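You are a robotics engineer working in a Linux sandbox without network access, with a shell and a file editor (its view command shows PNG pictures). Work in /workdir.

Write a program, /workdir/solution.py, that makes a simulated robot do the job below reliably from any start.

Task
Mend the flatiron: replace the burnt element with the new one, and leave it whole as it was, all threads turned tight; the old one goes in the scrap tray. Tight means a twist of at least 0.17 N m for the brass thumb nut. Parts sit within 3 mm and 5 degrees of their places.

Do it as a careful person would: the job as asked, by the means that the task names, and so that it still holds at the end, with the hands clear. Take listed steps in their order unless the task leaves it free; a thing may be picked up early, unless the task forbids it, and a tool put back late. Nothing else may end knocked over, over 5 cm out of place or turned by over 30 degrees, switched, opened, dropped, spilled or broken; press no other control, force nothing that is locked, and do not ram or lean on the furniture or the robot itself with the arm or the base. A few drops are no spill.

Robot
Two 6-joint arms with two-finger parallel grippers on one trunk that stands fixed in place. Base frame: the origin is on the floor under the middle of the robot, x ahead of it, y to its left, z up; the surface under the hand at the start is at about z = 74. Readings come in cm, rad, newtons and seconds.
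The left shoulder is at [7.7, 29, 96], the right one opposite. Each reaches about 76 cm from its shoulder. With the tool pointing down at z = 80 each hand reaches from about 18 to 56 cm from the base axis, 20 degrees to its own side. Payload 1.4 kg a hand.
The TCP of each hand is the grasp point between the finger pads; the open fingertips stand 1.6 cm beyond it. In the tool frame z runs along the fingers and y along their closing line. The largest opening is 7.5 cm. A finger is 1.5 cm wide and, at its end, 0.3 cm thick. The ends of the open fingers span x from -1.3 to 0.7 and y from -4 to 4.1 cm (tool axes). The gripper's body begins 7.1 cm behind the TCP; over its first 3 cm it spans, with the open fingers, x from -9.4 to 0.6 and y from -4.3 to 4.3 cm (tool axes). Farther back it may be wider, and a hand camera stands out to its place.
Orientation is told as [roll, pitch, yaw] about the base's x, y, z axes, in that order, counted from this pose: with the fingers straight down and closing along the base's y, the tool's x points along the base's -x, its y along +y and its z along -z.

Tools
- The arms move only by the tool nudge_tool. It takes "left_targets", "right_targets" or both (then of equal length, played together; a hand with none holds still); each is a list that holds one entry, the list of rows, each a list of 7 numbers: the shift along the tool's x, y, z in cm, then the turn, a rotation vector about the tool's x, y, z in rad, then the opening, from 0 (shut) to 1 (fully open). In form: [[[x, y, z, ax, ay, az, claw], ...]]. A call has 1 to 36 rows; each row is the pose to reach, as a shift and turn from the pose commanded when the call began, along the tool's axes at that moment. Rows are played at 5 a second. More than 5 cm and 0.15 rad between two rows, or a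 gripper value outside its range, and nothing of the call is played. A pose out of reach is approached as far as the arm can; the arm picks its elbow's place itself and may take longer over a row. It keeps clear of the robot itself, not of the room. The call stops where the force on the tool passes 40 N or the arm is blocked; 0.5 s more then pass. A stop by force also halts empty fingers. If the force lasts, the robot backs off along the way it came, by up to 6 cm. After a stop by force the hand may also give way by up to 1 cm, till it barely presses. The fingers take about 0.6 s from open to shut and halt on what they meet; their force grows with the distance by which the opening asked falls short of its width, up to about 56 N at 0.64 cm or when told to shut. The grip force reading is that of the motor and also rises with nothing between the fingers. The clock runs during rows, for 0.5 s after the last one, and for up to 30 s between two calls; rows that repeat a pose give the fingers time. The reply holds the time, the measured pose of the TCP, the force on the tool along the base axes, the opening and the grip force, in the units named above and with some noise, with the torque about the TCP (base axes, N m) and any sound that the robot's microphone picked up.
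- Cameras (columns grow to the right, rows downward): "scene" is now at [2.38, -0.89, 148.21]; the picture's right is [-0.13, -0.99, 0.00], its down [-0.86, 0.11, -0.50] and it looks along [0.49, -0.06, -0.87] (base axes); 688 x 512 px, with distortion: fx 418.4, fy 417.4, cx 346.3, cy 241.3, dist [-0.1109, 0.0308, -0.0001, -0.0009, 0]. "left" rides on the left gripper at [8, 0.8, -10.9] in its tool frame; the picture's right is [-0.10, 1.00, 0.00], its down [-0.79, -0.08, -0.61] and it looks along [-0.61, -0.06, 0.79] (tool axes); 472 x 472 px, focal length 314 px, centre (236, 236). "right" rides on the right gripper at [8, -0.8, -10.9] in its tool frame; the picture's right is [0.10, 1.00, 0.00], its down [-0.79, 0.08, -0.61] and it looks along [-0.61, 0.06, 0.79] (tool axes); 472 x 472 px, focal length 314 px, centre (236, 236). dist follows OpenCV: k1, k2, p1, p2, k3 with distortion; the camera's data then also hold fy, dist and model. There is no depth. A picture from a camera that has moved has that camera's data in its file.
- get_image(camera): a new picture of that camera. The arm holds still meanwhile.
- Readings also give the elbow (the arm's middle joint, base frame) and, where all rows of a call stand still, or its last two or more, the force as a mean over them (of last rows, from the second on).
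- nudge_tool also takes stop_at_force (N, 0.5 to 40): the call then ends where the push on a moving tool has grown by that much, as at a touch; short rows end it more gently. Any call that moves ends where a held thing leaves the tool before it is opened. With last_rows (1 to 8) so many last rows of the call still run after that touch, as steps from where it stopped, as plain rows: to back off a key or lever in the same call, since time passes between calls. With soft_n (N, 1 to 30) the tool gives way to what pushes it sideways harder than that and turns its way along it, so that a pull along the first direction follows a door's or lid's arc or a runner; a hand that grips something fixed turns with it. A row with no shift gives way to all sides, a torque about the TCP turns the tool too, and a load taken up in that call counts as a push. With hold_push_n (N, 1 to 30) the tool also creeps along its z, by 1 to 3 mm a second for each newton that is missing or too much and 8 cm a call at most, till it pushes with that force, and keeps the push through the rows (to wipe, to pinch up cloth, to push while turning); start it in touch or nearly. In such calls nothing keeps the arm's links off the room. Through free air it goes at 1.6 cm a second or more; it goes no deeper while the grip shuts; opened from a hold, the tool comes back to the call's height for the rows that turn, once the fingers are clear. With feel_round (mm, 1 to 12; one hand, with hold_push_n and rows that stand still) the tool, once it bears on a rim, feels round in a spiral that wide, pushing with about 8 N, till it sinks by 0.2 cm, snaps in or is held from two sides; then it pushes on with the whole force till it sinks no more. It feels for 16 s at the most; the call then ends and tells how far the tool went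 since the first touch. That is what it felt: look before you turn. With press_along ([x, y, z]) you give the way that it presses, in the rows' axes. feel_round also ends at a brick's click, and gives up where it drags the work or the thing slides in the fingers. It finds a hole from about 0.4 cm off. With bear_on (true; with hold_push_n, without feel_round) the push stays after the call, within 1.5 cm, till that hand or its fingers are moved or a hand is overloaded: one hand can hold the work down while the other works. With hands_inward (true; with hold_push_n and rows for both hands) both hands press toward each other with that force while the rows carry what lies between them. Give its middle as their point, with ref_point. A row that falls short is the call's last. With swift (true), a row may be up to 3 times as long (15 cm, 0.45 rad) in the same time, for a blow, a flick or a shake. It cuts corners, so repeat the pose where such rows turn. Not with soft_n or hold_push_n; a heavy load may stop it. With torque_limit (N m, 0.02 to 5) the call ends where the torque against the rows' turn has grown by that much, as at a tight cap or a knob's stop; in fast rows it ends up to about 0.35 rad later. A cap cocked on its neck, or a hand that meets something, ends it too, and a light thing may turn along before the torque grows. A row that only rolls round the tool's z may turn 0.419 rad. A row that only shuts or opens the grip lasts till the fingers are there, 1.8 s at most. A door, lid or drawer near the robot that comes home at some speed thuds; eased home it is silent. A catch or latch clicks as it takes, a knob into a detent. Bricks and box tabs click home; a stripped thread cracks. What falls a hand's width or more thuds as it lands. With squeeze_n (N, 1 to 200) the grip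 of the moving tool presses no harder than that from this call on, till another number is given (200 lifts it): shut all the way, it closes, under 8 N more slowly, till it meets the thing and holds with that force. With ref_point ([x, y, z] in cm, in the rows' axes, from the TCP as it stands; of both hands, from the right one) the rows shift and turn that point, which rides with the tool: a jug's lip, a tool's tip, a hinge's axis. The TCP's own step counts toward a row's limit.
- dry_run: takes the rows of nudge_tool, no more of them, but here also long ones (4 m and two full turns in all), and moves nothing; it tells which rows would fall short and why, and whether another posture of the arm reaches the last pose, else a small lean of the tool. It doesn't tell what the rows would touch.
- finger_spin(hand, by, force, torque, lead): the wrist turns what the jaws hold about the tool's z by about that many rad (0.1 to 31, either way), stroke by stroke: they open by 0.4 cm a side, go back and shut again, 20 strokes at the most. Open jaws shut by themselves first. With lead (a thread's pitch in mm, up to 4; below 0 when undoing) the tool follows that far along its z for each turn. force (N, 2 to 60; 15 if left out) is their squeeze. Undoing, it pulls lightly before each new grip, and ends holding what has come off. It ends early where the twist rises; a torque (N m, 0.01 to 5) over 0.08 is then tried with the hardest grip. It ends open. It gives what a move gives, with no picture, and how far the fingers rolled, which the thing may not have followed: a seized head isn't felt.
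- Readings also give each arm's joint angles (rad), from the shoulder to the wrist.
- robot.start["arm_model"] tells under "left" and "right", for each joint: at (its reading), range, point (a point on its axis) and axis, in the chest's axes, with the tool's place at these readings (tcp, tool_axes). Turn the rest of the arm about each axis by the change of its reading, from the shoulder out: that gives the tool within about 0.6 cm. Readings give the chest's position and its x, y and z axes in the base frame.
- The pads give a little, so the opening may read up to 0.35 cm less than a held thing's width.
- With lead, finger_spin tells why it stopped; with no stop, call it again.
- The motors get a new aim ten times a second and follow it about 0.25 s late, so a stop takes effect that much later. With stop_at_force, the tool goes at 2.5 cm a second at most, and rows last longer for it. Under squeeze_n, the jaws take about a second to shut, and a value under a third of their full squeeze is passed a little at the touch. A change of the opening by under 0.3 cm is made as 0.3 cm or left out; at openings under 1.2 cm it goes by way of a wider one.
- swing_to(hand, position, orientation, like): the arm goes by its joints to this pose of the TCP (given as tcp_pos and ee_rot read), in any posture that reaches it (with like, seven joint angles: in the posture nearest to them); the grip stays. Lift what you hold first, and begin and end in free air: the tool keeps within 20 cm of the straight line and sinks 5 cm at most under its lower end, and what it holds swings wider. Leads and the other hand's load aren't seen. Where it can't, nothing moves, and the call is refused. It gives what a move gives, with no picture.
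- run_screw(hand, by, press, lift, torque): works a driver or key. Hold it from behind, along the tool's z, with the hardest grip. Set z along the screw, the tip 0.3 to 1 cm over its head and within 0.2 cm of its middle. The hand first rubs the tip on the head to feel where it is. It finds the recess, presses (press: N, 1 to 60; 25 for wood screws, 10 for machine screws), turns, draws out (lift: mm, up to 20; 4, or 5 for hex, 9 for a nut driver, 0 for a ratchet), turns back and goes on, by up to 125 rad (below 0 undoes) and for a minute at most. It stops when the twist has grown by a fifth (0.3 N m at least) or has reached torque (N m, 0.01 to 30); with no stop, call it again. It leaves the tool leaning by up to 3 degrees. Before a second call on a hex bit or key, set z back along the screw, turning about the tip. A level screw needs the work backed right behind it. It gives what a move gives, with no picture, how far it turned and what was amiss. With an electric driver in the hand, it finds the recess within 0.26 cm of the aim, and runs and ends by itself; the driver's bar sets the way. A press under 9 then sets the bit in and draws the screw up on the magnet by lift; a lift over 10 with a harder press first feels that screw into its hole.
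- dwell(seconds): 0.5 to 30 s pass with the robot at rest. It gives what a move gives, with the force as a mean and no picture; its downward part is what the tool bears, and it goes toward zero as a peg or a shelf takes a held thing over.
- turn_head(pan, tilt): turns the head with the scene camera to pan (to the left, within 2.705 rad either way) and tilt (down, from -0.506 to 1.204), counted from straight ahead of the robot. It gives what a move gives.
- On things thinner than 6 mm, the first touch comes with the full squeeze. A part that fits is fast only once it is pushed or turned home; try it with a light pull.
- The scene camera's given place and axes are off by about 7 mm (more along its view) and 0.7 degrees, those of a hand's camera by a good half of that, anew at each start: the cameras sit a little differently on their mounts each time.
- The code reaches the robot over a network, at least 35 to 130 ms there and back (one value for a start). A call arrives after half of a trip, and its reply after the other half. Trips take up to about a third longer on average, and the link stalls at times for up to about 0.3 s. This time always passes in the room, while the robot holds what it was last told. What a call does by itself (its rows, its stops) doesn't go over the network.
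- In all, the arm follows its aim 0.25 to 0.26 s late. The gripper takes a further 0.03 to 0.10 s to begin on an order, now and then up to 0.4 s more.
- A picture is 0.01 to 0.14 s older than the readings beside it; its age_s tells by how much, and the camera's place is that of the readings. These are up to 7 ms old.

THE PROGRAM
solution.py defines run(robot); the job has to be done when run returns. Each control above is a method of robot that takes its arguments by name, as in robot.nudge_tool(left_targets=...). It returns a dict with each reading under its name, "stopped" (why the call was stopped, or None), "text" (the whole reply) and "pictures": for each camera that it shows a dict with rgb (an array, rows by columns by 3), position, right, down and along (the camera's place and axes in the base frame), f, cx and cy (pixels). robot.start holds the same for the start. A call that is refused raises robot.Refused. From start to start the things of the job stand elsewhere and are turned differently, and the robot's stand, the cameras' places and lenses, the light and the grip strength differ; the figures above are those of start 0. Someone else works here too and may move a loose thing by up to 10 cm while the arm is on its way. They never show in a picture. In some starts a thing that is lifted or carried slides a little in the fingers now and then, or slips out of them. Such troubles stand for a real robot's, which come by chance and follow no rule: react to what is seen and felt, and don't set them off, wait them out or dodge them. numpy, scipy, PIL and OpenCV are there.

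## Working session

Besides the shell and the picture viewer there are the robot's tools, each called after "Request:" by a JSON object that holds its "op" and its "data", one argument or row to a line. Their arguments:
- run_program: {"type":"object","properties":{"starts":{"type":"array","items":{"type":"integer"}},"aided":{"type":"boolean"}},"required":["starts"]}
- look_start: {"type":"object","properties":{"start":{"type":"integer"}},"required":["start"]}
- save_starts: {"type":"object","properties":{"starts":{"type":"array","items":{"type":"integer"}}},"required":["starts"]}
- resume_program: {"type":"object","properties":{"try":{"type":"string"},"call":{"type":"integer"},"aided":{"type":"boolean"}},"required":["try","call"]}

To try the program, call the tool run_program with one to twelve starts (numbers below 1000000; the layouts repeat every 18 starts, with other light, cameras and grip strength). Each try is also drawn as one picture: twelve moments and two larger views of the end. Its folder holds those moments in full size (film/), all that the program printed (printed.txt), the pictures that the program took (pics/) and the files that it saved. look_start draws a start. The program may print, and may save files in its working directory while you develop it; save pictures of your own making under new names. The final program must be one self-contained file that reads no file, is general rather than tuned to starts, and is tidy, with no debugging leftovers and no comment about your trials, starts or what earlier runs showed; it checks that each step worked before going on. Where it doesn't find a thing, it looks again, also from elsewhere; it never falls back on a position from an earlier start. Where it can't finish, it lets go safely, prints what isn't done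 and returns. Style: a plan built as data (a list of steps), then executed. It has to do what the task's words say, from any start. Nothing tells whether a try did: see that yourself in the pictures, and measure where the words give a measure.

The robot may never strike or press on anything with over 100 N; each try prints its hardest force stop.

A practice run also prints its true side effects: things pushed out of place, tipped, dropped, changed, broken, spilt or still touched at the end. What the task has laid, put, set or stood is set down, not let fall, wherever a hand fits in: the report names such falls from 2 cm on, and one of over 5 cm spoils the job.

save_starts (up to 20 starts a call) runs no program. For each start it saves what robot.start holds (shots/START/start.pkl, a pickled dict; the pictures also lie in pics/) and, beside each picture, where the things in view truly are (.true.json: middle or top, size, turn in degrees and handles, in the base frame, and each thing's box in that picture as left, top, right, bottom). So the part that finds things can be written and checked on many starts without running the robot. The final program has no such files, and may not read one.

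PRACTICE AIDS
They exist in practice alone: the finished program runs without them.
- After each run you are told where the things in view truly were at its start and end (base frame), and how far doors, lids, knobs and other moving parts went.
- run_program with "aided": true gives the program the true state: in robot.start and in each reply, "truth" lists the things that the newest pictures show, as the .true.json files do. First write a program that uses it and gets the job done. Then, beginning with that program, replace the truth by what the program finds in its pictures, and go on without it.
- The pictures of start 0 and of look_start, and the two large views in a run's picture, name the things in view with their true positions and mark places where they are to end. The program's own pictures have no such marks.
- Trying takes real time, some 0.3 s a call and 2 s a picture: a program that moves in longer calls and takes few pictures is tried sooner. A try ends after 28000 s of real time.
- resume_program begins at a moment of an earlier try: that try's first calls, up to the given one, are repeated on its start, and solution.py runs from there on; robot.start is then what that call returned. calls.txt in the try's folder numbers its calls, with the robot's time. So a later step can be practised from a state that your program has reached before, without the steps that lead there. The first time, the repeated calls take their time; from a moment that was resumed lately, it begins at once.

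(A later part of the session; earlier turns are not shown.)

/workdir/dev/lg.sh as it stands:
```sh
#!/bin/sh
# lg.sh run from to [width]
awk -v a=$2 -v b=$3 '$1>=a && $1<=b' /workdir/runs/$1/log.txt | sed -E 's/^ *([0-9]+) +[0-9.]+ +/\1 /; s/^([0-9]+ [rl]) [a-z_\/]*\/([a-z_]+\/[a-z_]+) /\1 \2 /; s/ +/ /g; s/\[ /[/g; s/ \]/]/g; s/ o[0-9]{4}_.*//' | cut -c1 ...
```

```bash
cd /workdir; for s in 109 110 113 118 119 120 121 122 123 124; do echo == $s; grep -E "TAKE (knob|plate|thermostat)|TROUBLE" runs/025_start$s/log.txt | cut -c1-170 | head -14; done
```

```text
== 109
 501  676.2 TROUBLE the fingers missed the thermostat
 522  700.3 TROUBLE the fingers missed the thermostat
 543  724.2 TROUBLE the fingers missed the thermostat
 564  749.0 TROUBLE the fingers missed the thermostat
 586  774.2 TROUBLE the fingers missed the thermostat
 608  799.3 TROUBLE the fingers missed the thermostat
 629  823.5 TROUBLE the fingers missed the thermostat
== 110
 293  439.4 TROUBLE the right arm was stopped: stopped in row 1 (right hand): the held thing left the tool; the commanded pose is now the measured one
 597  782.5 TROUBLE the thermostat doesn't sit right
 648  866.1 TROUBLE the cover doesn't come to rest in its place
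 712  969.3 TROUBLE the cover doesn't come to rest in its place
 979 1260.4 TROUBLE the knob doesn't sit right
1067 1353.7 TROUBLE the knob doesn't sit right
1316 1597.2 TROUBLE the knob doesn't go on
1475 1759.5 TROUBLE the knob doesn't sit right
1589 1906.6 TROUBLE the right arm was stopped: stopped in row 9 (right hand): the held thing left the tool; the commanded pose is now the measured one
1686 2036.3 TROUBLE the fingers missed the rear nut
1734 2095.8 TROUBLE the rear nut is not to be seen
1786 2174.0 TROUBLE the rear nut has been moved
1812 2218.2 TROUBLE the rear nut has been moved
1854 2281.8 TROUBLE the rear nut is not to be seen
== 113
 313  462.5 TROUBLE the fingers missed the knob
 334  487.6 TROUBLE the fingers missed the knob
 535  715.5 TROUBLE the right arm was stopped: stopped in row 2 (right hand): the held thing left the tool; the commanded pose is now the measured one
 626  823.6 TROUBLE the fingers missed the thermostat
 647  845.9 TROUBLE the fingers missed the thermostat
 668  868.0 TROUBLE the fingers missed the thermostat
 692  892.3 TROUBLE the fingers missed the thermostat
 714  915.4 TROUBLE the fingers missed the thermostat
 735  937.2 TROUBLE the fingers missed the thermostat
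 756  958.9 TROUBLE the fingers missed the thermostat
 777  981.1 TROUBLE the fingers missed the thermostat
== 118
 506  665.0 TROUBLE the fingers missed the thermostat
 532  693.9 TROUBLE the fingers missed the thermostat
 553  717.3 TROUBLE the fingers missed the thermostat
 574  742.0 TROUBLE the fingers missed the thermostat
 600  769.0 TROUBLE the fingers missed the thermostat
 621  793.3 TROUBLE the fingers missed the thermostat
 643  817.8 TROUBLE the fingers missed the thermostat
 664  842.1 TROUBLE the fingers missed the thermostat
== 119
 494  650.6 TROUBLE the fingers missed the thermostat
 515  673.0 TROUBLE the fingers missed the thermostat
 536  695.3 TROUBLE the fingers missed the thermostat
 557  718.9 TROUBLE the fingers missed the thermostat
 578  741.2 TROUBLE the fingers missed the thermostat
 599  764.5 TROUBLE the fingers missed the thermostat
 620  787.0 TROUBLE the fingers missed the thermostat
 642  810.3 TROUBLE the fingers missed the thermostat
== 120
 498  652.5 TROUBLE the fingers missed the thermostat
 519  675.6 TROUBLE the fingers missed the thermostat
 540  700.8 TROUBLE the fingers missed the thermostat
 562  726.4 TROUBLE the fingers missed the thermostat
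 583  750.1 TROUBLE the fingers missed the thermostat
 606  774.5 TROUBLE the fingers missed the thermostat
 627  797.5 TROUBLE the fingers missed the thermostat
 648  820.3 TROUBLE the fingers missed the thermostat
== 121
 340  489.3 TROUBLE the right arm was stopped: stopped in row 3 (right hand): the held thing left the tool; the commanded pose is now the measured one
 526  707.4 TROUBLE the fingers missed the thermostat
 673  868.3 TROUBLE the cover has been moved
== 122
 501  685.7 TROUBLE the fingers missed the thermostat
 522  709.6 TROUBLE the fingers missed the thermostat
 548  738.7 TROUBLE the fingers missed the thermostat
 569  763.0 TROUBLE the fingers missed the thermostat
== 123
 510  671.8 TROUBLE the fingers missed the thermostat
 531  693.9 TROUBLE the fingers missed the thermostat
 557  721.2 TROUBLE the fingers missed the thermostat
 578  743.1 TROUBLE the fingers missed the thermostat
 599  766.6 TROUBLE the fingers missed the thermostat
 620  789.0 TROUBLE the fingers missed the thermostat
 641  811.4 TROUBLE the fingers missed the thermostat
 663  834.7 TROUBLE the fingers missed the thermostat
== 124
 868 1050.9 TROUBLE the right arm was stopped: stopped in row 8 (right hand): the held thing left the tool; the commanded pose is now the measured one
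 928 1136.7 TROUBLE the right hand is held up
 949 1173.1 TROUBLE the right hand is held up
 970 1208.4 TROUBLE the right hand is held up
 991 1251.3 TROUBLE the right hand is held up
1012 1288.5 TROUBLE the right hand is held up
1033 1326.7 TROUBLE the right hand is held up
1054 1366.5 TROUBLE the right hand is held up
```

```bash
cd /workdir; sh dev/lg.sh 025_start118 488 508 200; echo; sh dev/lg.sh 025_start113 300 356 200
```

```text
488 r glide/steer 3 [29.07 -32.94 80.57 y-164.6 t[-11.4 -3.7]] lag [-0.08 -0.02 -0.18][0.1 0.5 -0.] F [0.5, 0.1, -0.5] tw 0.02 g 4.96 0.0
489 r glide/steer 3 [29.05 -32.93 82.86 y-164.9 t[-11. -3.9]] lag [-0.18 -0.03 -0.27][-0.1 0.5 -0.4] F [0.3, 0.4, -0.4] tw -0.01 g 4.96 0.0
490 r glide/steer 3 [29.25 -32.93 85.11 y-164.7 t[-11.4 -3.8]] lag [-0.08 -0.04 -0.21][-0.2 0.8 -0.6] F [0.3, -0.3, -1.3] tw -0.03 g 4.96 0.0
491 r glide/steer 3 [29.21 -32.89 87.11 y-164.3 t[-11. -3.7]] lag [-0.02 -0.01 -0.26][-0.1 0.7 -0.5] F [0.3, 0.0, -0.6] tw 0.03 g 4.96 0.1
492 r glide/steer 3 [29.09 -32.88 89.37 y-164.3 t[-11. -3.7]] lag [-0.09 0.03 -0.15][-0. 0.7 -0.4] F [0.2, -0.4, -0.4] tw -0.03 g 4.96 0.1
493 r glide/steer 2 [29.06 -32.86 91.38 y-164.3 t[-10.9 -3.7]] lag [-0.19 0.08 -0.14][0.1 0.5 -0.3] F [0.1, -0.3, 0.4] tw -0.02 g 4.96 0.1
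494 r put_on/snapshot 1 [29.06 -32.86 91.37 y-164.4 t[-10.9 -3.7]] lag [-0.19 0.09 -0.15][0.1 0.5 -0.3] F [0.3, 0.3, -0.9] tw 0.03 g 4.96 0.0
495 SEE soleplate True [28.95 -33.92 75.17 y-74.5 t[0.3 0.3]] d [0.07 0.03 -0.][0. 0. 0.] score [0.79 0.64 0.62] share [0.89 0.54 0.57 0.9 0.9] view [0.98 0.99 0.99 0.98 0.98] 0.3s
495 T soleplate [31.0, -33.3, 80.9] -74.0 0 [74.9, 86.9]
495 SITS plate True [0.09 0.05 -0.22][0.1 0.4 -0.1] 0.96 0.96
495 T soleplate [31.0, -33.3, 80.9] -74.0 0 [74.9, 86.9]
495 T pressure plate [31.3, -34.3, 76.8] -75.0 0 [76.0, 77.6]
495 SITS thermostat True [0.05 0.07 -0.17][-0. 0. 0.] 1.0 1.0
495 T soleplate [31.0, -33.3, 80.9] -74.0 0 [74.9, 86.9]
495 T thermostat [30.7, -32.3, 78.9] -75.0 0 [76.8, 81.1]
495 STEP 16 take out the thermostat 1564
495 TAKE right thermostat 1.6 0.2 -1.9
496 r travel/swing 2 [28.97 -32.86 91.42 y-164.3 t[-11.1 -3.6]] lag [0.07 0.02 0.05][-0.2 -0.1 0.2] F [0.1, 1.4, 0.3] tw 0.0 g 4.39 0.1
497 r glance/snapshot 1 [28.97 -32.86 91.43 y-164.3 t[-11.1 -3.6]] lag [0.07 0.02 0.06][-0.2 -0.1 0.2] F [0.1, -0.1, 0.3] tw -0.01 g 4.39 0.1
498 SEE soleplate True [28.91 -33.92 75.17 y-74.5 t[0.3 0.3]] d [-0.04 -0.01 -0.][-0. 0.1 -0.1] score [0.8 0.65 0.64] share [0.91 0.53 0.46 0.91 0.92] view [0.99 0.99 0.97 0.99 0.99] 0.3s
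498 T soleplate [31.0, -33.3, 80.9] -74.0 0 [74.9, 86.9]
499 r glide/steer 1 [28.73 -32.84 91.27 y-164.5 t[-11.3 -3.3]] lag [0.02 0.05 0.02][-0.3 -0. 0.4] F [-0.1, 0.0, -0.8] tw 0.01 g 4.39 0.0
500 r glide/steer 3 [28.87 -32.90 89.13 y-164.6 t[-10.8 -3.3]] lag [0.14 -0. 0.24][-0.2 -0.6 0.3] F [-0.7, 0.5, -0.3] tw -0.02 g 4.39 0.2
501 r glide/steer 3 [28.82 -32.89 86.51 y-164.8 t[-11.4 -3.3]] lag [0.18 -0.04 0.19][-0.3 -0.4 -0.] F [-0.3, -0.5, 0.7] tw -0.01 g 4.39 0.1
502 r glide/steer 3 [28.78 -32.91 84.22 y-164.9 t[-11.5 -3.3]] lag [0.16 -0.08 0.21][-0.3 -0.2 -0.4] F [0.8, -0.1, 0.0] tw 0.04 g 4.39 0.1
503 r glide/steer 3 [28.91 -32.86 81.86 y-164.6 t[-11.2 -3.2]] lag [0.23 -0.06 0.22][-0.2 -0.3 -0.4] F [-1.5, -0.9, 0.6] tw -0.04 g 4.39 0.1
504 r glide/steer 3 [28.82 -32.88 79.36 y-164.4 t[-11.2 -3.1]] lag [0.19 -0.05 0.09][0.1 -0.4 -0.3] F [-0.7, -0.4, 0.5] tw 0.01 g 4.39 0.1
505 r grip/set_fingers 1 [28.80 -32.91 79.35 y-164.5 t[-11.3 -3.3]] lag [0.18 -0.08 0.08][-0.1 -0.3 -0.3] F [2.2, -0.5, 1.6] tw -0.03 g 3.54 39.8
506 r grip/set_fingers 1 [28.78 -32.89 79.34 y-164.4 t[-11.4 -3.3]] lag [0.15 -0.07 0.08][-0. -0.2 -0.2] F [-0.5, 0.4, 0.3] tw 0.03 g 4.45 0.1
506 TROUBLE the fingers missed the thermostat
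506 RECOVER
506 T soleplate [31.0, -33.3, 80.9] -74.0 0 [74.9, 86.9]
506 T new element [31.0, -33.1, 76.6] -74.0 0 [75.7, 77.6]
506 T pressure plate [31.3, -34.2, 76.8] -74.0 0 [76.0, 77.6]
506 T thermostat [30.7, -32.3, 78.9] -75.0 0 [76.8, 81.1]
506 T chrome cover [25.2, 4.2, 77.2] -107.0 0 [74.9, 79.5]
506 T red heat knob [45.0, -6.4, 75.5] -71.0 0 [74.9, 76.2]
506 T black iron handle [29.1, -47.9, 77.5] 159.0 0 [74.9, 80.1]
506 T brass thumb nut [41.3, -26.9, 75.7] 70.0 0 [74.9, 76.5]
506 T brass thumb nut [24.8, -56.1, 75.7] -1.0 0 [74.9, 76.5]
506 T burnt element [35.4, -13.8, 75.8] -2.0 0 [74.9, 76.8]
506 T scrap None -90.0 None None
506 T iron repair board [33.4, -18.4, 74.8] -90.0 0 [74.0, 75.7]
506 T scrap tray [42.4, 10.6, 76.3] -90.0 0 [74.9, 77.7]
507 r withdraw/travel 6 [28.51 -32.85 90.91 y-164.4 t[-12.3 -3.3]] lag [-0.12 -0.03 -0.22][-0.1 0.7 -0.4] F [-0.9, -0.4, -1.3] tw 0.01 g 4.45 0.0
508 r travel/swing 8 [27.05 -41.73 99.87 y151.9 t[7.8 -4.2]] lag [0.05 0.27 -0.13][0.4 0.8 0.6] F [0.7, 0.4, -0.7] tw -0.03 g 4.45 0.0

300 r set_down/let_go 1 [36.68 -52.05 79.89 y175.5 t[-0.6 0.5]] lag [-0.03 0.05 0.05][0.1 -0.1 0.1] F [-0.4, 0.3, 0.4] tw -0.02 g 2.56 43.2
301 r let_go/set_fingers 1 [36.60 -52.01 79.80 y175.5 t[-0.7 0.5]] lag [-0.11 0.09 -0.03][0.1 0.1 0.] F [0.7, -0.1, -0.3] tw 0.03 g 4.24 0.0
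302 r glide/steer 3 [36.41 -51.91 81.69 y175.5 t[-1. 0.8]] lag [-0.29 0.19 -0.39][0.3 0.3 0.1] F [-0.5, -0.1, -0.4] tw 0.0 g 4.24 0.0
303 r glide/steer 3 [36.59 -52.09 84.33 y175.4 t[-0.9 0.6]] lag [-0.3 0.12 -0.36][0.4 0.6 -0.] F [-0.5, 0.4, 0.1] tw 0.02 g 4.24 0.0
303 STEP 9 take off the knob 1154
303 TAKE right knob 3.1 0 -2.0
304 r travel/swing 10 [36.90 -28.02 91.21 y-124.8 t[0.1 -0.]] lag [-0.16 -0.14 0.1][-0.1 0. -0.6] F [-1.4, -0.4, -1.0] tw 0.03 g 5.64 0.1
305 r glance/snapshot 1 [36.90 -28.01 91.22 y-124.8 t[0.2 0.]] lag [-0.16 -0.13 0.1][-0.1 0. -0.5] F [1.2, 0.2, -0.2] tw 0.0 g 5.64 0.0
306 SEE soleplate True [36.48 -28.82 74.95 y-124.5 t[0. 0.]] d [-0.04 -0.12 0.03][-0.1 0.2 -0.2] score [0.62 0.54 0.53] share [0.79 0.29 0.79 0.79 0.78] view [0.92 0.93 0.92 0.92 0.92] 0.4s
306 T soleplate [35.7, -28.8, 80.9] -125.0 0 [74.9, 86.9]
307 r glide/steer 1 [36.94 -27.99 91.22 y-124.5 t[0.2 0.]] lag [-0.26 -0.14 0.19][-0.1 -0.2 -0.7] F [-1.9, -0.8, 0.1] tw -0.03 g 5.64 0.1
308 r glide/steer 3 [37.32 -27.90 89.09 y-124.2 t[0.2 0.1]] lag [0.09 -0.05 0.33][-0. -0.3 -0.4] F [-0.3, -0.7, 1.0] tw 0.02 g 5.64 0.0
309 r glide/steer 3 [36.83 -28.00 86.66 y-124.2 t[-0. 0.]] lag [-0.07 -0.07 0.31][0. -0.2 -0.1] F [0.8, 0.2, 0.6] tw -0.02 g 5.64 0.1
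310 r glide/steer 3 [37.06 -27.99 84.42 y-124.2 t[-0. -0.]] lag [-0.03 -0.07 0.32][0.1 -0.2 0.2] F [-0.4, -0.2, 0.1] tw 0.02 g 5.64 0.1
311 r glide/steer 3 [37.09 -27.99 82.03 y-124.5 t[0.2 0.]] lag [0.01 -0.06 0.2][0.1 -0.4 0.2] F [0.1, 0.5, 0.1] tw 0.01 g 5.64 0.1
312 r grip/set_fingers 1 [36.97 -27.99 81.87 y-124.7 t[-0.3 -0.]] lag [-0.12 -0.07 0.04][0.1 0.1 -0.] F [-0.2, -0.6, -0.4] tw 0.03 g 4.46 44.9
313 r grip/set_fingers 1 [36.96 -28.00 81.87 y-124.7 t[-0.2 -0.1]] lag [-0.13 -0.08 0.05][0. 0. -0.] F [0.4, -0.6, -0.4] tw 0.03 g 5.56 0.1
313 TROUBLE the fingers missed the knob
313 RECOVER
313 T soleplate [35.7, -28.8, 80.9] -125.0 0 [74.9, 86.9]
313 T new element [57.0, -47.4, 76.6] -93.0 0 [75.7, 77.6]
313 T thermostat [36.2, -28.0, 78.9] -125.0 0 [76.8, 81.1]
313 T chrome cover [35.8, -28.8, 78.0] -125.0 0 [75.7, 80.3]
313 T red heat knob [36.3, -28.0, 80.9] -125.0 0 [80.3, 81.6]
313 T black iron handle [36.1, -52.1, 77.5] 175.0 0 [74.9, 80.1]
313 T brass thumb nut [51.1, -18.5, 75.7] -165.0 0 [74.9, 76.5]
313 T brass thumb nut [53.4, -26.6, 75.7] 51.0 0 [74.9, 76.5]
313 T scrap None -93.0 None None
313 T iron repair board [48.5, -16.7, 74.8] -93.0 0 [74.0, 75.7]
314 r withdraw/travel 5 [37.04 -27.98 90.75 y-124.6 t[-0.7 -0.1]] lag [-0.04 -0.05 -0.2][-0. 0.5 0.1] F [0.2, 0.0, 0.1] tw 0.0 g 5.56 0.2
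315 r travel/swing 13 [26.83 -41.72 99.82 y152.1 t[8.4 -4.3]] lag [-0.17 0.28 -0.18][0.2 0.1 0.7] F [-0.8, 0.7, -1.6] tw 0.0 g 5.56 0.1
318 r travel/swing 5 [35.27 -33.20 94.20 y158.5 t[-0.3 -3.3]] lag [-0.39 -0.19 0.37][0.2 0.4 0.1] F [0.4, 0.5, -0.2] tw 0.03 g 5.56 0.0
319 r views/snapshot 1 [35.29 -33.20 94.20 y158.5 t[-0.2 -3.3]] lag [-0.37 -0.19 0.37][0.2 0.3 0.1] F [-0.4, -0.1, 0.4] tw 0.02 g 5.56 0.0
321 r travel/swing 6 [36.88 -26.48 92.57 y124.5 t[5.2 -3.1]] lag [-0.08 -0.28 -0.08][0.3 0.3 -0.] F [1.1, -0.5, 0.5] tw 0.0 g 5.56 0.0
322 r views/snapshot 1 [36.89 -26.41 92.57 y124.6 t[5.2 -3.2]] lag [-0.07 -0.21 -0.08][0.1 0.2 -0.] F [0.3, -0.3, 0.8] tw 0.01 g 5.56 0.1
323 SEE soleplate True [36.55 -28.70 74.85 y-124.7 t[-0.1 0.2]] d [0.06 0.12 -0.1][-0.1 -0.2 -0.2] score [0.55 0.43 0.42] share [0.85 0.83 0.26 0.85 0.79] view [1. 1. 1. 1. 1.] 0.4s
323 T soleplate [35.7, -28.8, 80.9] -125.0 0 [74.9, 86.9]
323 SITS knob True [0.04 -0.03 -0.09][-0. 0. -0.] 0.9 1.0
323 T soleplate [35.7, -28.8, 80.9] -125.0 0 [74.9, 86.9]
323 T red heat knob [36.3, -28.0, 80.9] -125.0 0 [80.3, 81.6]
323 TAKE right knob 3.1 0 -2.0
324 r travel/swing 17 [37.12 -27.75 90.98 y-125.3 t[-0.1 0.2]] lag [0.03 0.11 -0.07][0.3 0.3 -0.7] F [-0.2, 0.0, -0.2] tw 0.0 g 5.56 0.0
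325 r glance/snapshot 1 [37.12 -27.75 90.99 y-125.3 t[-0.1 0.1]] lag [0.03 0.11 -0.06][0.2 0.2 -0.6] F [1.2, -0.2, 0.3] tw -0.02 g 5.56 0.1
326 SEE soleplate True [36.56 -28.86 74.96 y-124.4 t[-0.3 0.3]] d [0.01 -0.16 0.1][-0.2 -0.1 0.2] score [0.61 0.54 0.53] share [0.79 0.78 0.31 0.78 0.78] view [0.92 0.92 0.92 0.92 0.92] 0.3s
326 T soleplate [35.7, -28.8, 80.9] -125.0 0 [74.9, 86.9]
327 r glide/steer 1 [37.06 -27.96 91.10 y-124.1 t[0.2 -0.4]] lag [0.02 0.14 -0.09][0.1 0.2 -0.3] F [1.2, 0.6, 0.5] tw 0.02 g 5.56 0.0
328 r glide/steer 3 [37.05 -27.96 89.21 y-124.0 t[0.5 -0.2]] lag [0. 0.14 0.25][0.2 -0. -0.1] F [-0.2, -0.2, 0.7] tw 0.0 g 5.56 0.0
329 r glide/steer 3 [37.08 -28.03 86.68 y-124.1 t[0.5 -0.4]] lag [0. 0.09 0.3][0.2 -0.3 0.1] F [0.4, -0.3, 0.7] tw -0.02 g 5.56 0.1
330 r glide/steer 3 [37.07 -28.03 84.32 y-124.3 t[0.1 -0.5]] lag [-0.01 0.04 0.22][0. -0.2 0.2] F [-1.0, 0.5, -0.1] tw 0.0 g 5.56 0.1
331 r glide/steer 3 [37.27 -28.03 82.09 y-124.4 t[0.4 -0.5]] lag [0.17 0.01 0.16][-0.1 -0.3 0.2] F [0.2, -1.1, 0.5] tw -0.02 g 5.56 0.2
332 r glide/steer 1 [37.07 -28.04 81.98 y-124.4 t[0.1 -0.4]] lag [0.1 -0.03 0.01][-0.2 -0.2 0.3] F [1.6, -0.7, 0.7] tw 0.02 g 5.56 0.1
333 r grip/set_fingers 1 [36.96 -28.01 81.92 y-124.7 t[-0. -0.3]] lag [-0.01 0.01 -0.06][-0.1 -0. -0.] F [-2.3, 0.8, -0.4] tw 0.03 g 4.46 44.3
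334 r grip/set_fingers 1 [36.98 -28.02 81.93 y-124.5 t[0. -0.4]] lag [0.01 -0.01 -0.04][-0.1 -0.1 0.1] F [-0.1, -0.9, 0.1] tw -0.01 g 5.56 0.0
334 TROUBLE the fingers missed the knob
334 RECOVER
334 T soleplate [35.7, -28.8, 80.9] -125.0 0 [74.9, 86.9]
334 T new element [57.0, -47.4, 76.6] -93.0 0 [75.7, 77.6]
334 T thermostat [36.3, -28.0, 78.9] -125.0 0 [76.8, 81.1]
334 T chrome cover [35.8, -28.8, 78.0] -126.0 0 [75.7, 80.3]
334 T red heat knob [36.3, -28.1, 80.9] -126.0 0 [80.3, 81.6]
334 T black iron handle [36.1, -52.1, 77.5] 175.0 0 [74.9, 80.1]
334 T brass thumb nut [51.1, -18.5, 75.7] -165.0 0 [74.9, 76.5]
334 T brass thumb nut [53.4, -26.6, 75.7] 51.0 0 [74.9, 76.5]
334 T scrap None -93.0 None None
334 T iron repair board [48.5, -16.7, 74.8] -93.0 0 [74.0, 75.7]
335 r withdraw/travel 5 [36.79 -27.99 90.69 y-124.5 t[-0.4 -0.5]] lag [-0.18 0.02 -0.27][-0.2 0.3 0.2] F [0.6, 0.2, -0.2] tw -0.01 g 5.56 0.2
336 r travel/swing 13 [27.18 -41.52 99.67 y151.8 t[8.2 -4.4]] lag [0.18 0.48 -0.33][0.2 0.4 0.5] F [0.0, 0.2, -0.3] tw 0.01 g 5.56 0.1
339 r travel/swing 6 [36.26 -30.86 92.90 y149.9 t[-4.9 -7.4]] lag [0.05 -0.02 0.15][0.2 -0.1 -0.1] F [-1.4, -0.1, -0.7] tw 0.02 g 5.56 0.0
340 r views/snapshot 1 [36.33 -30.85 92.94 y149.9 t[-4.7 -7.5]] lag [0.13 -0.01 0.2][0.1 -0.3 -0.1] F [-0.8, 0.0, -0.3] tw 0.03 g 5.56 0.0
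342 r travel/swing 7 [35.64 -32.34 96.57 y169.9 t[2.1 22.5]] lag [-0.06 0.1 -0.07][-0.1 0.1 0.1] F [-2.3, 0.0, -0.2] tw -0.02 g 5.56 0.1
343 r views/snapshot 1 [35.65 -32.39 96.58 y169.9 t[2.1 22.5]] lag [-0.05 0.05 -0.06][-0.1 0.1 0.1] F [-1.6, 0.7, 0.0] tw -0.01 g 5.56 0.0
344 SEE soleplate True [36.38 -28.80 74.94 y-124.9 t[-0.2 0.4]] d [-0.18 0.05 -0.02][-0.1 0.1 -0.5] score [0.68 0.5 0.49] share [0.83 0.45 0.36 0.83 0.81] view [1. 1. 1. 1. 1.] 0.5s
344 T soleplate [35.7, -28.8, 80.9] -125.0 0 [74.9, 86.9]
344 SITS knob True [-0.02 -0.01 0.01][0. 0. -0.] 0.93 1.0
344 T soleplate [35.7, -28.8, 80.9] -125.0 0 [74.9, 86.9]
344 T red heat knob [36.3, -28.1, 80.9] -126.0 0 [80.3, 81.6]
345 r travel/swing 5 [39.76 -27.17 92.57 y163.8 t[-5. -2.1]] lag [-0.32 -0.04 0.2][0.3 -0.5 0.1] F [0.2, -0.5, 0.5] tw -0.02 g 5.56 0.0
346 r views/snapshot 1 [39.77 -27.17 92.56 y163.8 t[-5. -2.1]] lag [-0.31 -0.04 0.19][0.3 -0.5 0.1] F [-1.6, -0.7, 0.2] tw 0.03 g 5.56 0.0
348 r travel/swing 6 [38.42 -34.57 91.88 y155.8 t[5.2 24.8]] lag [-0. 0.01 0.13][-0.8 -0.1 -0.1] F [0.1, 0.4, 0.4] tw -0.02 g 5.56 0.0
349 r views/snapshot 1 [38.41 -34.61 91.87 y155.8 t[5.2 24.8]] lag [-0.01 -0.04 0.12][-0.8 -0.1 -0.1] F [0.4, 0.5, 0.0] tw -0.04 g 5.56 0.2
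350 SEE knob True [36.92 -27.93 80.36 y-124.4 t[-0.3 0.3]] d [-0.18 0.07 0.][0. 0. -0.] score [0.89 0.51 0.38] share [0.97 0.97 0.97 0.97 0.85] view [1. 1. 1. 1. 1.] 0.0s
350 T red heat knob [36.3, -28.1, 80.9] -126.0 0 [80.3, 81.6]
350 TAKE right knob 3.1 0 -1.9
351 r travel/swing 13 [37.01 -28.06 90.88 y-125.0 t[-0.2 -0.2]] lag [0.1 -0.14 -0.08][0.1 0.4 -0.6] F [0.8, 0.6, 0.0] tw -0.01 g 5.56 0.2
352 r look_down_on/travel 3 [36.84 -28.00 86.85 y-124.8 t[0.5 -0.1]] lag [-0.07 -0.07 0.2][0.2 -0.3 -0.4] F [0.6, 0.0, 0.2] tw -0.01 g 5.56 0.0
353 r glance/snapshot 1 [36.83 -28.00 86.86 y-124.8 t[0.5 -0.1]] lag [-0.08 -0.08 0.21][0.2 -0.3 -0.3] F [0.3, -0.1, -0.8] tw 0.01 g 5.56 0.1
354 SEE knob True [37.05 -28.08 80.36 y-124.4 t[-0.3 0.3]] d [0.13 -0.15 0.][0. 0. -0.] score [0.84 0.47 0.46] share [0.9 0.89 0.9 0.9 0.9] view [1. 1. 1. 1. 1.] 0.0s
354 T red heat knob [36.3, -28.1, 80.9] -126.0 0 [80.3, 81.6]
355 r glide/steer 1 [36.76 -28.07 86.38 y-124.6 t[-0.3 -0.4]] lag [-0.36 -0.09 -0.09][0.1 0.2 -0.5] F [-1.2, -1.2, 1.3] tw 0.0 g 5.56 0.1
356 r glide/steer 1 [37.04 -28.04 86.49 y-124.1 t[0.1 -0.3]] lag [-0.27 -0.07 -0.17][0.1 0.2 -0.1] F [-0.2, -0.4, -0.9] tw -0.02 g 5.56 0.0
```

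```bash
cd /workdir; cat dev/src/40_arm.py; cat dev/ld.py
```

```text
# -------------------------------------------------------------------------------------- arms

SHOULDER, UPPER_ARM, FOREARM, WRIST = 2.0, 26.4, 25.22, 7.4
LINKS = [((0, 0, 0), 2), ((SHOULDER, 0, 0), 1), ((0, 0, UPPER_ARM), 1),
         ((0, 0, FOREARM), 1), ((0, 0, WRIST), 0), ((0, 0, 0), 2)]
HAND = pose((4.4, 0, 16.63))
JOINT_LOW, JOINT_HIGH = vec(-1.5, -0.7, 0.2, -1.27, -1.5, -2.03), vec(1.5, 2.0, 2.7, 1.75, 1.5, 2.03)
SWING_PLAY, PITCH_FLEX, LEAN_FLEX = 0.0022, 0.012, 0.011
STIFFNESS = vec(8000, 8000, 8000, 2000, 1000, 1000)
MOST_LAG = vec(1.2, 1.2, 1.5, 0.06, 0.06, 0.06)
FULL_GAP = 7.5
FINGER = np.array([(0.843, 2.246, -5.365), (0.719, 0.691, -1.319), (0.65, 0.241, 1.498), (0.558, 0, 1.526),
                   (-0.518, 0, 1.577), (-1.67, 0, 0.16), (-2.834, 0.06, -1.162), (-8, 0, -7), (0.85, 2.3, -7)])


def fingers(gap):
    """The corners of both fingers as the hand's camera sees them, in the tool's frame."""
    return [(FINGER + [0, gap / 2, 0]) * [1, side, 1] for side in (-1, 1)]


def hand_hull(gap):
    """Points on the outside of the hand, in the tool's frame."""
    finger = [(0, 0.3, 1.6), (0.7, 0.8, -1.5), (-3, 0.3, -1.2), (0.8, 2.3, -5), (-5.5, 0.3, -4)]
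    return np.array([(x, side * (gap / 2 + y), z) for x, y, z in finger for side in (-1, 1)]
                    + [(x, y, -6.8) for x in (-9.4, -6, -2.6, 0.8) for y in (-5.5, -2, 2, 5.5)]
                    + [(x, y, -8.8) for x in (4, 7, 10) for y in (-3, 0, 3)]
                    + [(0, 0, 1.6), (-9.4, -4, -24), (-9.4, 4, -24)])


class Arm:
    """One arm. `pose` is where its tool is and `aim` where it is told to be, both corrected by
    the offsets of the joints; `command` is the aim as the robot itself reckons it. `grasp` is
    the pose of the `held` thing in the tool's frame, `load` its weight and `origin` where it lay."""

    def __init__(self, robot, name):
        self.robot, self.name = robot, name
        self.side = 1 if name == "left" else -1
        self.base = pose(vec(*robot.start["arm_model"][name]["point"][0][:2], 0) + robot.start["chest position"])
        self.frame, self.offsets, self.heading = np.eye(4), np.zeros(6), 0.
        self.take_readings(robot.start)
        self.command, self.aim, self.opening = self.reading, self.pose, self.gap
        self.held, self.hold, self.grasp, self.origin, self.load = None, None, None, None, 0.
        self.rest = downward(27, 42 * self.side, 100, 0.5 * self.side, -0.17)
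        self.given_mount = inverse(self.reading) @ Picture.given_pose(robot.start["pictures"][name])
        self.mount = self.given_mount

    def shift(self, T):
        """Correct the place at which the whole arm is taken to stand."""
        self.frame, self.base, self.command = T @ np.array([self.frame, self.base, self.command])
        self.take_readings(self.reply)
        self.aim = self.pose

    def forward(self, joints):
        T = self.base
        for (shift, axis), angle in zip(LINKS, np.moveaxis(joints, -1, 0)):
            T = T @ pose(shift, np.multiply.outer(angle, np.eye(3)[axis]))
        return T @ HAND

    def joints(self, tool):
        T = inverse(self.base) @ tool @ inverse(HAND)
        swing = np.arctan2(T[..., 1, 3], T[..., 0, 3])
        T = flat(yaw=-swing) @ T
        pitch = np.arctan2(T[..., 0, 2], T[..., 2, 2]) % (2 * np.pi)
        out, up = T[..., 0, 3] - SHOULDER - WRIST * np.sin(pitch), T[..., 2, 3] - WRIST * np.cos(pitch)
        elbow = np.arccos(np.clip((out ** 2 + up ** 2 - UPPER_ARM ** 2 - FOREARM ** 2)
                                  / (2 * UPPER_ARM * FOREARM), -1, 1))
        shoulder = np.arctan2(out, up) - np.arctan2(FOREARM * np.sin(elbow), UPPER_ARM + FOREARM * np.cos(elbow))
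        return np.stack([swing, shoulder, elbow, pitch - shoulder - elbow,
                         -np.arcsin(np.clip(T[..., 1, 2], -1, 1)), np.arctan2(T[..., 1, 0], T[..., 1, 1])], -1)

    def bend(self, joints):
        """How far the links are off their motors: the offsets, and the hand's weight on the wrist."""
        return (self.offsets + np.multiply.outer(np.sin(joints[..., 1:4].sum(-1)), PITCH_FLEX * np.eye(6)[3])
                - np.multiply.outer(np.sin(joints[..., 4]), LEAN_FLEX * np.eye(6)[4]))

    def motors(self, tool):
        joints = self.joints(tool)
        return joints - self.bend(joints - self.offsets)

    def leeway(self, tool):
        """Roughly how far the tool could go on from a pose; below zero it is out of reach."""
        motors = self.motors(tool)
        stretch = (UPPER_ARM + FOREARM) * (np.cos(JOINT_LOW[2] / 2) - np.cos(motors[..., 2] / 2))
        return np.minimum(stretch, 12 * np.minimum(motors - JOINT_LOW, JOINT_HIGH - motors).min(-1))

    def corrected(self, reading):
        """The true pose for a reading. The first joint has play and trails its motor."""
        joints = self.joints(reading)
        joints[0] = self.heading = np.clip(self.heading, joints[0] - SWING_PLAY, joints[0] + SWING_PLAY)
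        return self.forward(joints + self.bend(joints))

    def sag(self, motors):
        """How far each newton in the hand turns the joints."""
        heights = self.forward(motors[:, None] + 1e-3 * np.eye(7, 6))[..., 2, 3]
        return (heights[:, :6] - heights[:, 6:]) / 1e-3 / STIFFNESS

    def take_readings(self, reply):
        self.reading = self.frame @ downward(*reply[self.name + "_tcp_pos"], *reply[self.name + "_ee_rot"][::-1])
        self.pose = self.corrected(self.reading)
        self.gap = reply[self.name + "_finger_gap"]
        self.twist = reply[self.name + "_wrist_torque"][2]
        self.reply = reply

    def reset_aim(self):
        """In free air, tell the robot outright to stay where it is, so that its command is known."""
        position, orientation, joints = (list(self.reply[f"{self.name}_{key}"])
                                         for key in ("tcp_pos", "ee_rot", "joint angles"))
        self.command, self.aim = self.reading, self.pose
        self.take_readings(self.robot.swing_to(hand=self.name, position=position, orientation=orientation, like=joints))

    def follow(self, aims, load=None, **options):
        """Play these aims, one a row, and meanwhile take up or give off a load."""
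        motors = self.motors(np.array(aims))
        loads = np.linspace(self.load, self.load if load is None else load, len(aims) + 1)[1:]
        commands = self.forward(np.clip(motors + loads[:, None] * self.sag(motors), JOINT_LOW, JOINT_HIGH))
        self.load = loads[-1]
        for first in range(0, len(commands), 36):
            batch = commands[first:first + 36]
            rows = [[*step_between(np.eye(4), inverse(self.command) @ T).tolist(), min(self.opening / FULL_GAP, 1.)]
                    for T in batch]
            reply = self.robot.nudge_tool(**{self.name + "_targets": [rows]}, **options)
            self.take_readings(reply)
            self.command, self.aim = batch[-1], aims[first + len(batch) - 1]
            if reply["stopped"]:
                self.command, self.aim = self.reading, self.pose
                raise Trouble(f"the {self.name} arm was stopped: {reply['stopped']}")

    def swing(self, poses, pace=4.):
        """Go through poses by the joints, starting and ending gently."""
        corners = self.joints(np.array([self.aim, *poses]))
        joints = np.vstack([np.linspace(a, b, 6) for a, b in zip(corners, corners[1:])])
        steps = np.array([step_between(A, B) for A, B in itertools.pairwise(self.forward(joints))])
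        sizes = np.maximum(np.linalg.norm(steps[:, :3], axis=1) / pace, np.linalg.norm(steps[:, 3:], axis=1) / 0.13)
        clock = np.r_[0, np.cumsum(sizes + 1e-6)]
        rows = np.linspace(-0.6, clock[-1] + 0.6, int(clock[-1] + 1.2) + 2)[1:]
        self.follow(self.forward(np.array([np.interp(rows, clock, angles) for angles in joints.T]).T))

    def steer(self, target, gain=1., pace=1.):
        """One straight move to a target, aimed beyond it by as much as the tool now trails."""
        goal = stepped(self.pose, gain * step_between(self.pose, target))
        lag = np.clip(step_between(self.pose, self.aim), -MOST_LAG, MOST_LAG)
        self.follow(line(self.aim, stepped(goal, lag), pace))

    @property
    def pressure(self):
        """How far the aim lies below the tool; each cm is about 7 N."""
        return self.pose[2, 3] - self.aim[2, 3]

    def miss(self, target):
        return np.linalg.norm(step_between(self.pose, target) * [1, 1, 1, 8, 8, 8])

    def glide(self, goal, tolerance=0.15):
        """Go straight to a goal in short moves, then close in on it."""
        for waypoint in line(self.pose, goal, 2.5):
            self.steer(waypoint)
            if self.miss(waypoint) > 1.8:
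                raise Trouble(f"the {self.name} hand is held up")
        for attempt in range(6):
            if self.miss(goal) < tolerance * (1 + attempt / 5):
                return
            self.steer(goal, 0.7)
        if self.miss(goal) > tolerance + 0.45:
            raise Trouble(f"the {self.name} hand doesn't get to its place")

    def jiggle(self, reach, bearing, rounds=4):
        """Ease off what the tool rests on, then come down again while rocking to and fro."""
        rows = np.arange(4 * rounds + 1)
        across = reach * np.sin(rows * np.pi / 2) * np.exp(1j * (bearing + 0.3 * rows))
        steps = np.c_[across.real, across.imag, np.linspace(0.25, -0.5, len(rows)), 0 * rows, 0 * rows,
                      0.05 * reach * np.sin(rows * 3 * np.pi / 8)]
        self.follow([*(stepped(self.pose, step) for step in steps), raised(self.pose, -0.8)])

    def set_fingers(self, opening, squeeze=200):
        self.opening = opening
        self.follow([self.aim], squeeze_n=squeeze)

    def wrist(self, tools):
        """Points on the motor that stands out ahead of the wrist."""
        middle, along = point(tools, *-point(HAND)), tools[..., :3, 2]
        across = unit(np.cross([0, 0, 1], middle - point(self.base)))
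        return np.stack([middle + 10 * np.cross(along, across) + 3.5 * rim for rim in (along, across, -across)], -2)

    def hull(self, tools):
        """Points on the wrist, the hand and what it holds, for each of these poses."""
        points = [hand_hull(max(self.gap, self.opening))]
        if self.held:
            points.append(apply(self.grasp, footprint(self.held)))
        return np.concatenate([self.wrist(tools), apply(tools, np.vstack(points))], -2)

    def photograph(self):
        data = self.robot.get_image(camera=self.name)["pictures"][self.name]
        self.pose = self.corrected(self.frame @ Picture.given_pose(data) @ inverse(self.given_mount))
        return self.develop(data)

    def snapshot(self):
        """A picture taken when the hand has come to rest."""
        self.follow([self.aim])
        return self.photograph()

    def develop(self, data):
        picture = Picture(data, self.mount)
        for finger in fingers(self.gap):
            picture.blank(finger[1:7])
            picture.blank(finger[[0, 1, 6, 7, 8]])
        picture.blank(np.array([(0.8, y, z) for y in (-7, 7) for z in (-5.6, -10)]))
        picture.tool, picture.eye = self.pose, self.pose @ self.mount
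        return picture
# load a saved state into a Bench (offline)
import sys,pickle; sys.path.insert(0,'/workdir/dev')
import sol; from sol import *
np.set_printoptions(precision=2,suppress=True,linewidth=200)
class R:
    class Refused(Exception): pass
def upgrade(b):
    if 'thermostat' not in b.seats: b.attach('thermostat','plate')
    return b
def load(run,k):
    r=R(); r.start=pickle.load(open(f'/workdir/runs/{run}/start.pkl','rb')); st=pickle.load(open(f'/workdir/runs/{run}/state{k}.pkl','rb'))
    b=Bench(r); vars(b).update(st['bench'])
    upgrade(b)
    for a in b.arms: vars(a).update(st['arms'][a.name]); a.hold=a.hold and Hold(*a.hold)
    return b
import glob,json
from moved import shots
def pic(run,s):
    f=[s['file']]
    d=dict(rgb=cv2.imread(f[0])[...,::-1],f=s['f'],cx=236,cy=236,position=[0,0,0],right=[1,0,0],down=[0,1,0],along=[0,0,1])
    class A: mount=inverse(s['tool'])@s['eye']; gap=s['gap']; pose=s['tool']
    P=Arm.develop(A,d); P.raw=d['rgb']; return P
def crop(P,items,size=400,pad=1.25,gamma=.7,label='',dots=True):
    pts=[]
    for shape,T in items:
        p=apply(T,contour(shape,point(inverse(T)@P.eye))[0]); pts.append(P.project(p[P.shows(p)]))
    a=np.vstack(pts); c=(a.min(0)+a.max(0))/2; s=size/((a.max(0)-a.min(0)).max()*pad)
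    M=np.array([[-s,0,size/2+s*c[0]],[0,-s,size/2+s*c[1]]]); im=cv2.warpAffine((255*(P.raw/255)**gamma).astype(np.uint8)[...,::-1].copy(),M,(size,size),flags=cv2.INTER_CUBIC)
    for q,col in zip(pts if dots else [],[(0,255,0),(255,0,255),(255,255,0)]):
        for u in q@M[:,:2].T+M[:,2]: cv2.circle(im,tuple((u*16).astype(int)),22,col,-1,cv2.LINE_AA,4)
    cv2.putText(im,str(label),(3,14),0,.5,(0,255,255)); return im
def sheet(ims,cols,f='/workdir/view/m.png'):
    ims=ims+[ims[0]*0]*(-len(ims)%cols); cv2.imwrite(f,np.vstack([np.hstack(ims[i:i+cols]) for i in range(0,len(ims),cols)]))
def bench_of(s):
    b=Bench.__new__(Bench); b.places,b.carrier,b.seats=dict(s['places']),dict(s['carrier']),dict(s['seats']); return upgrade(b)
```

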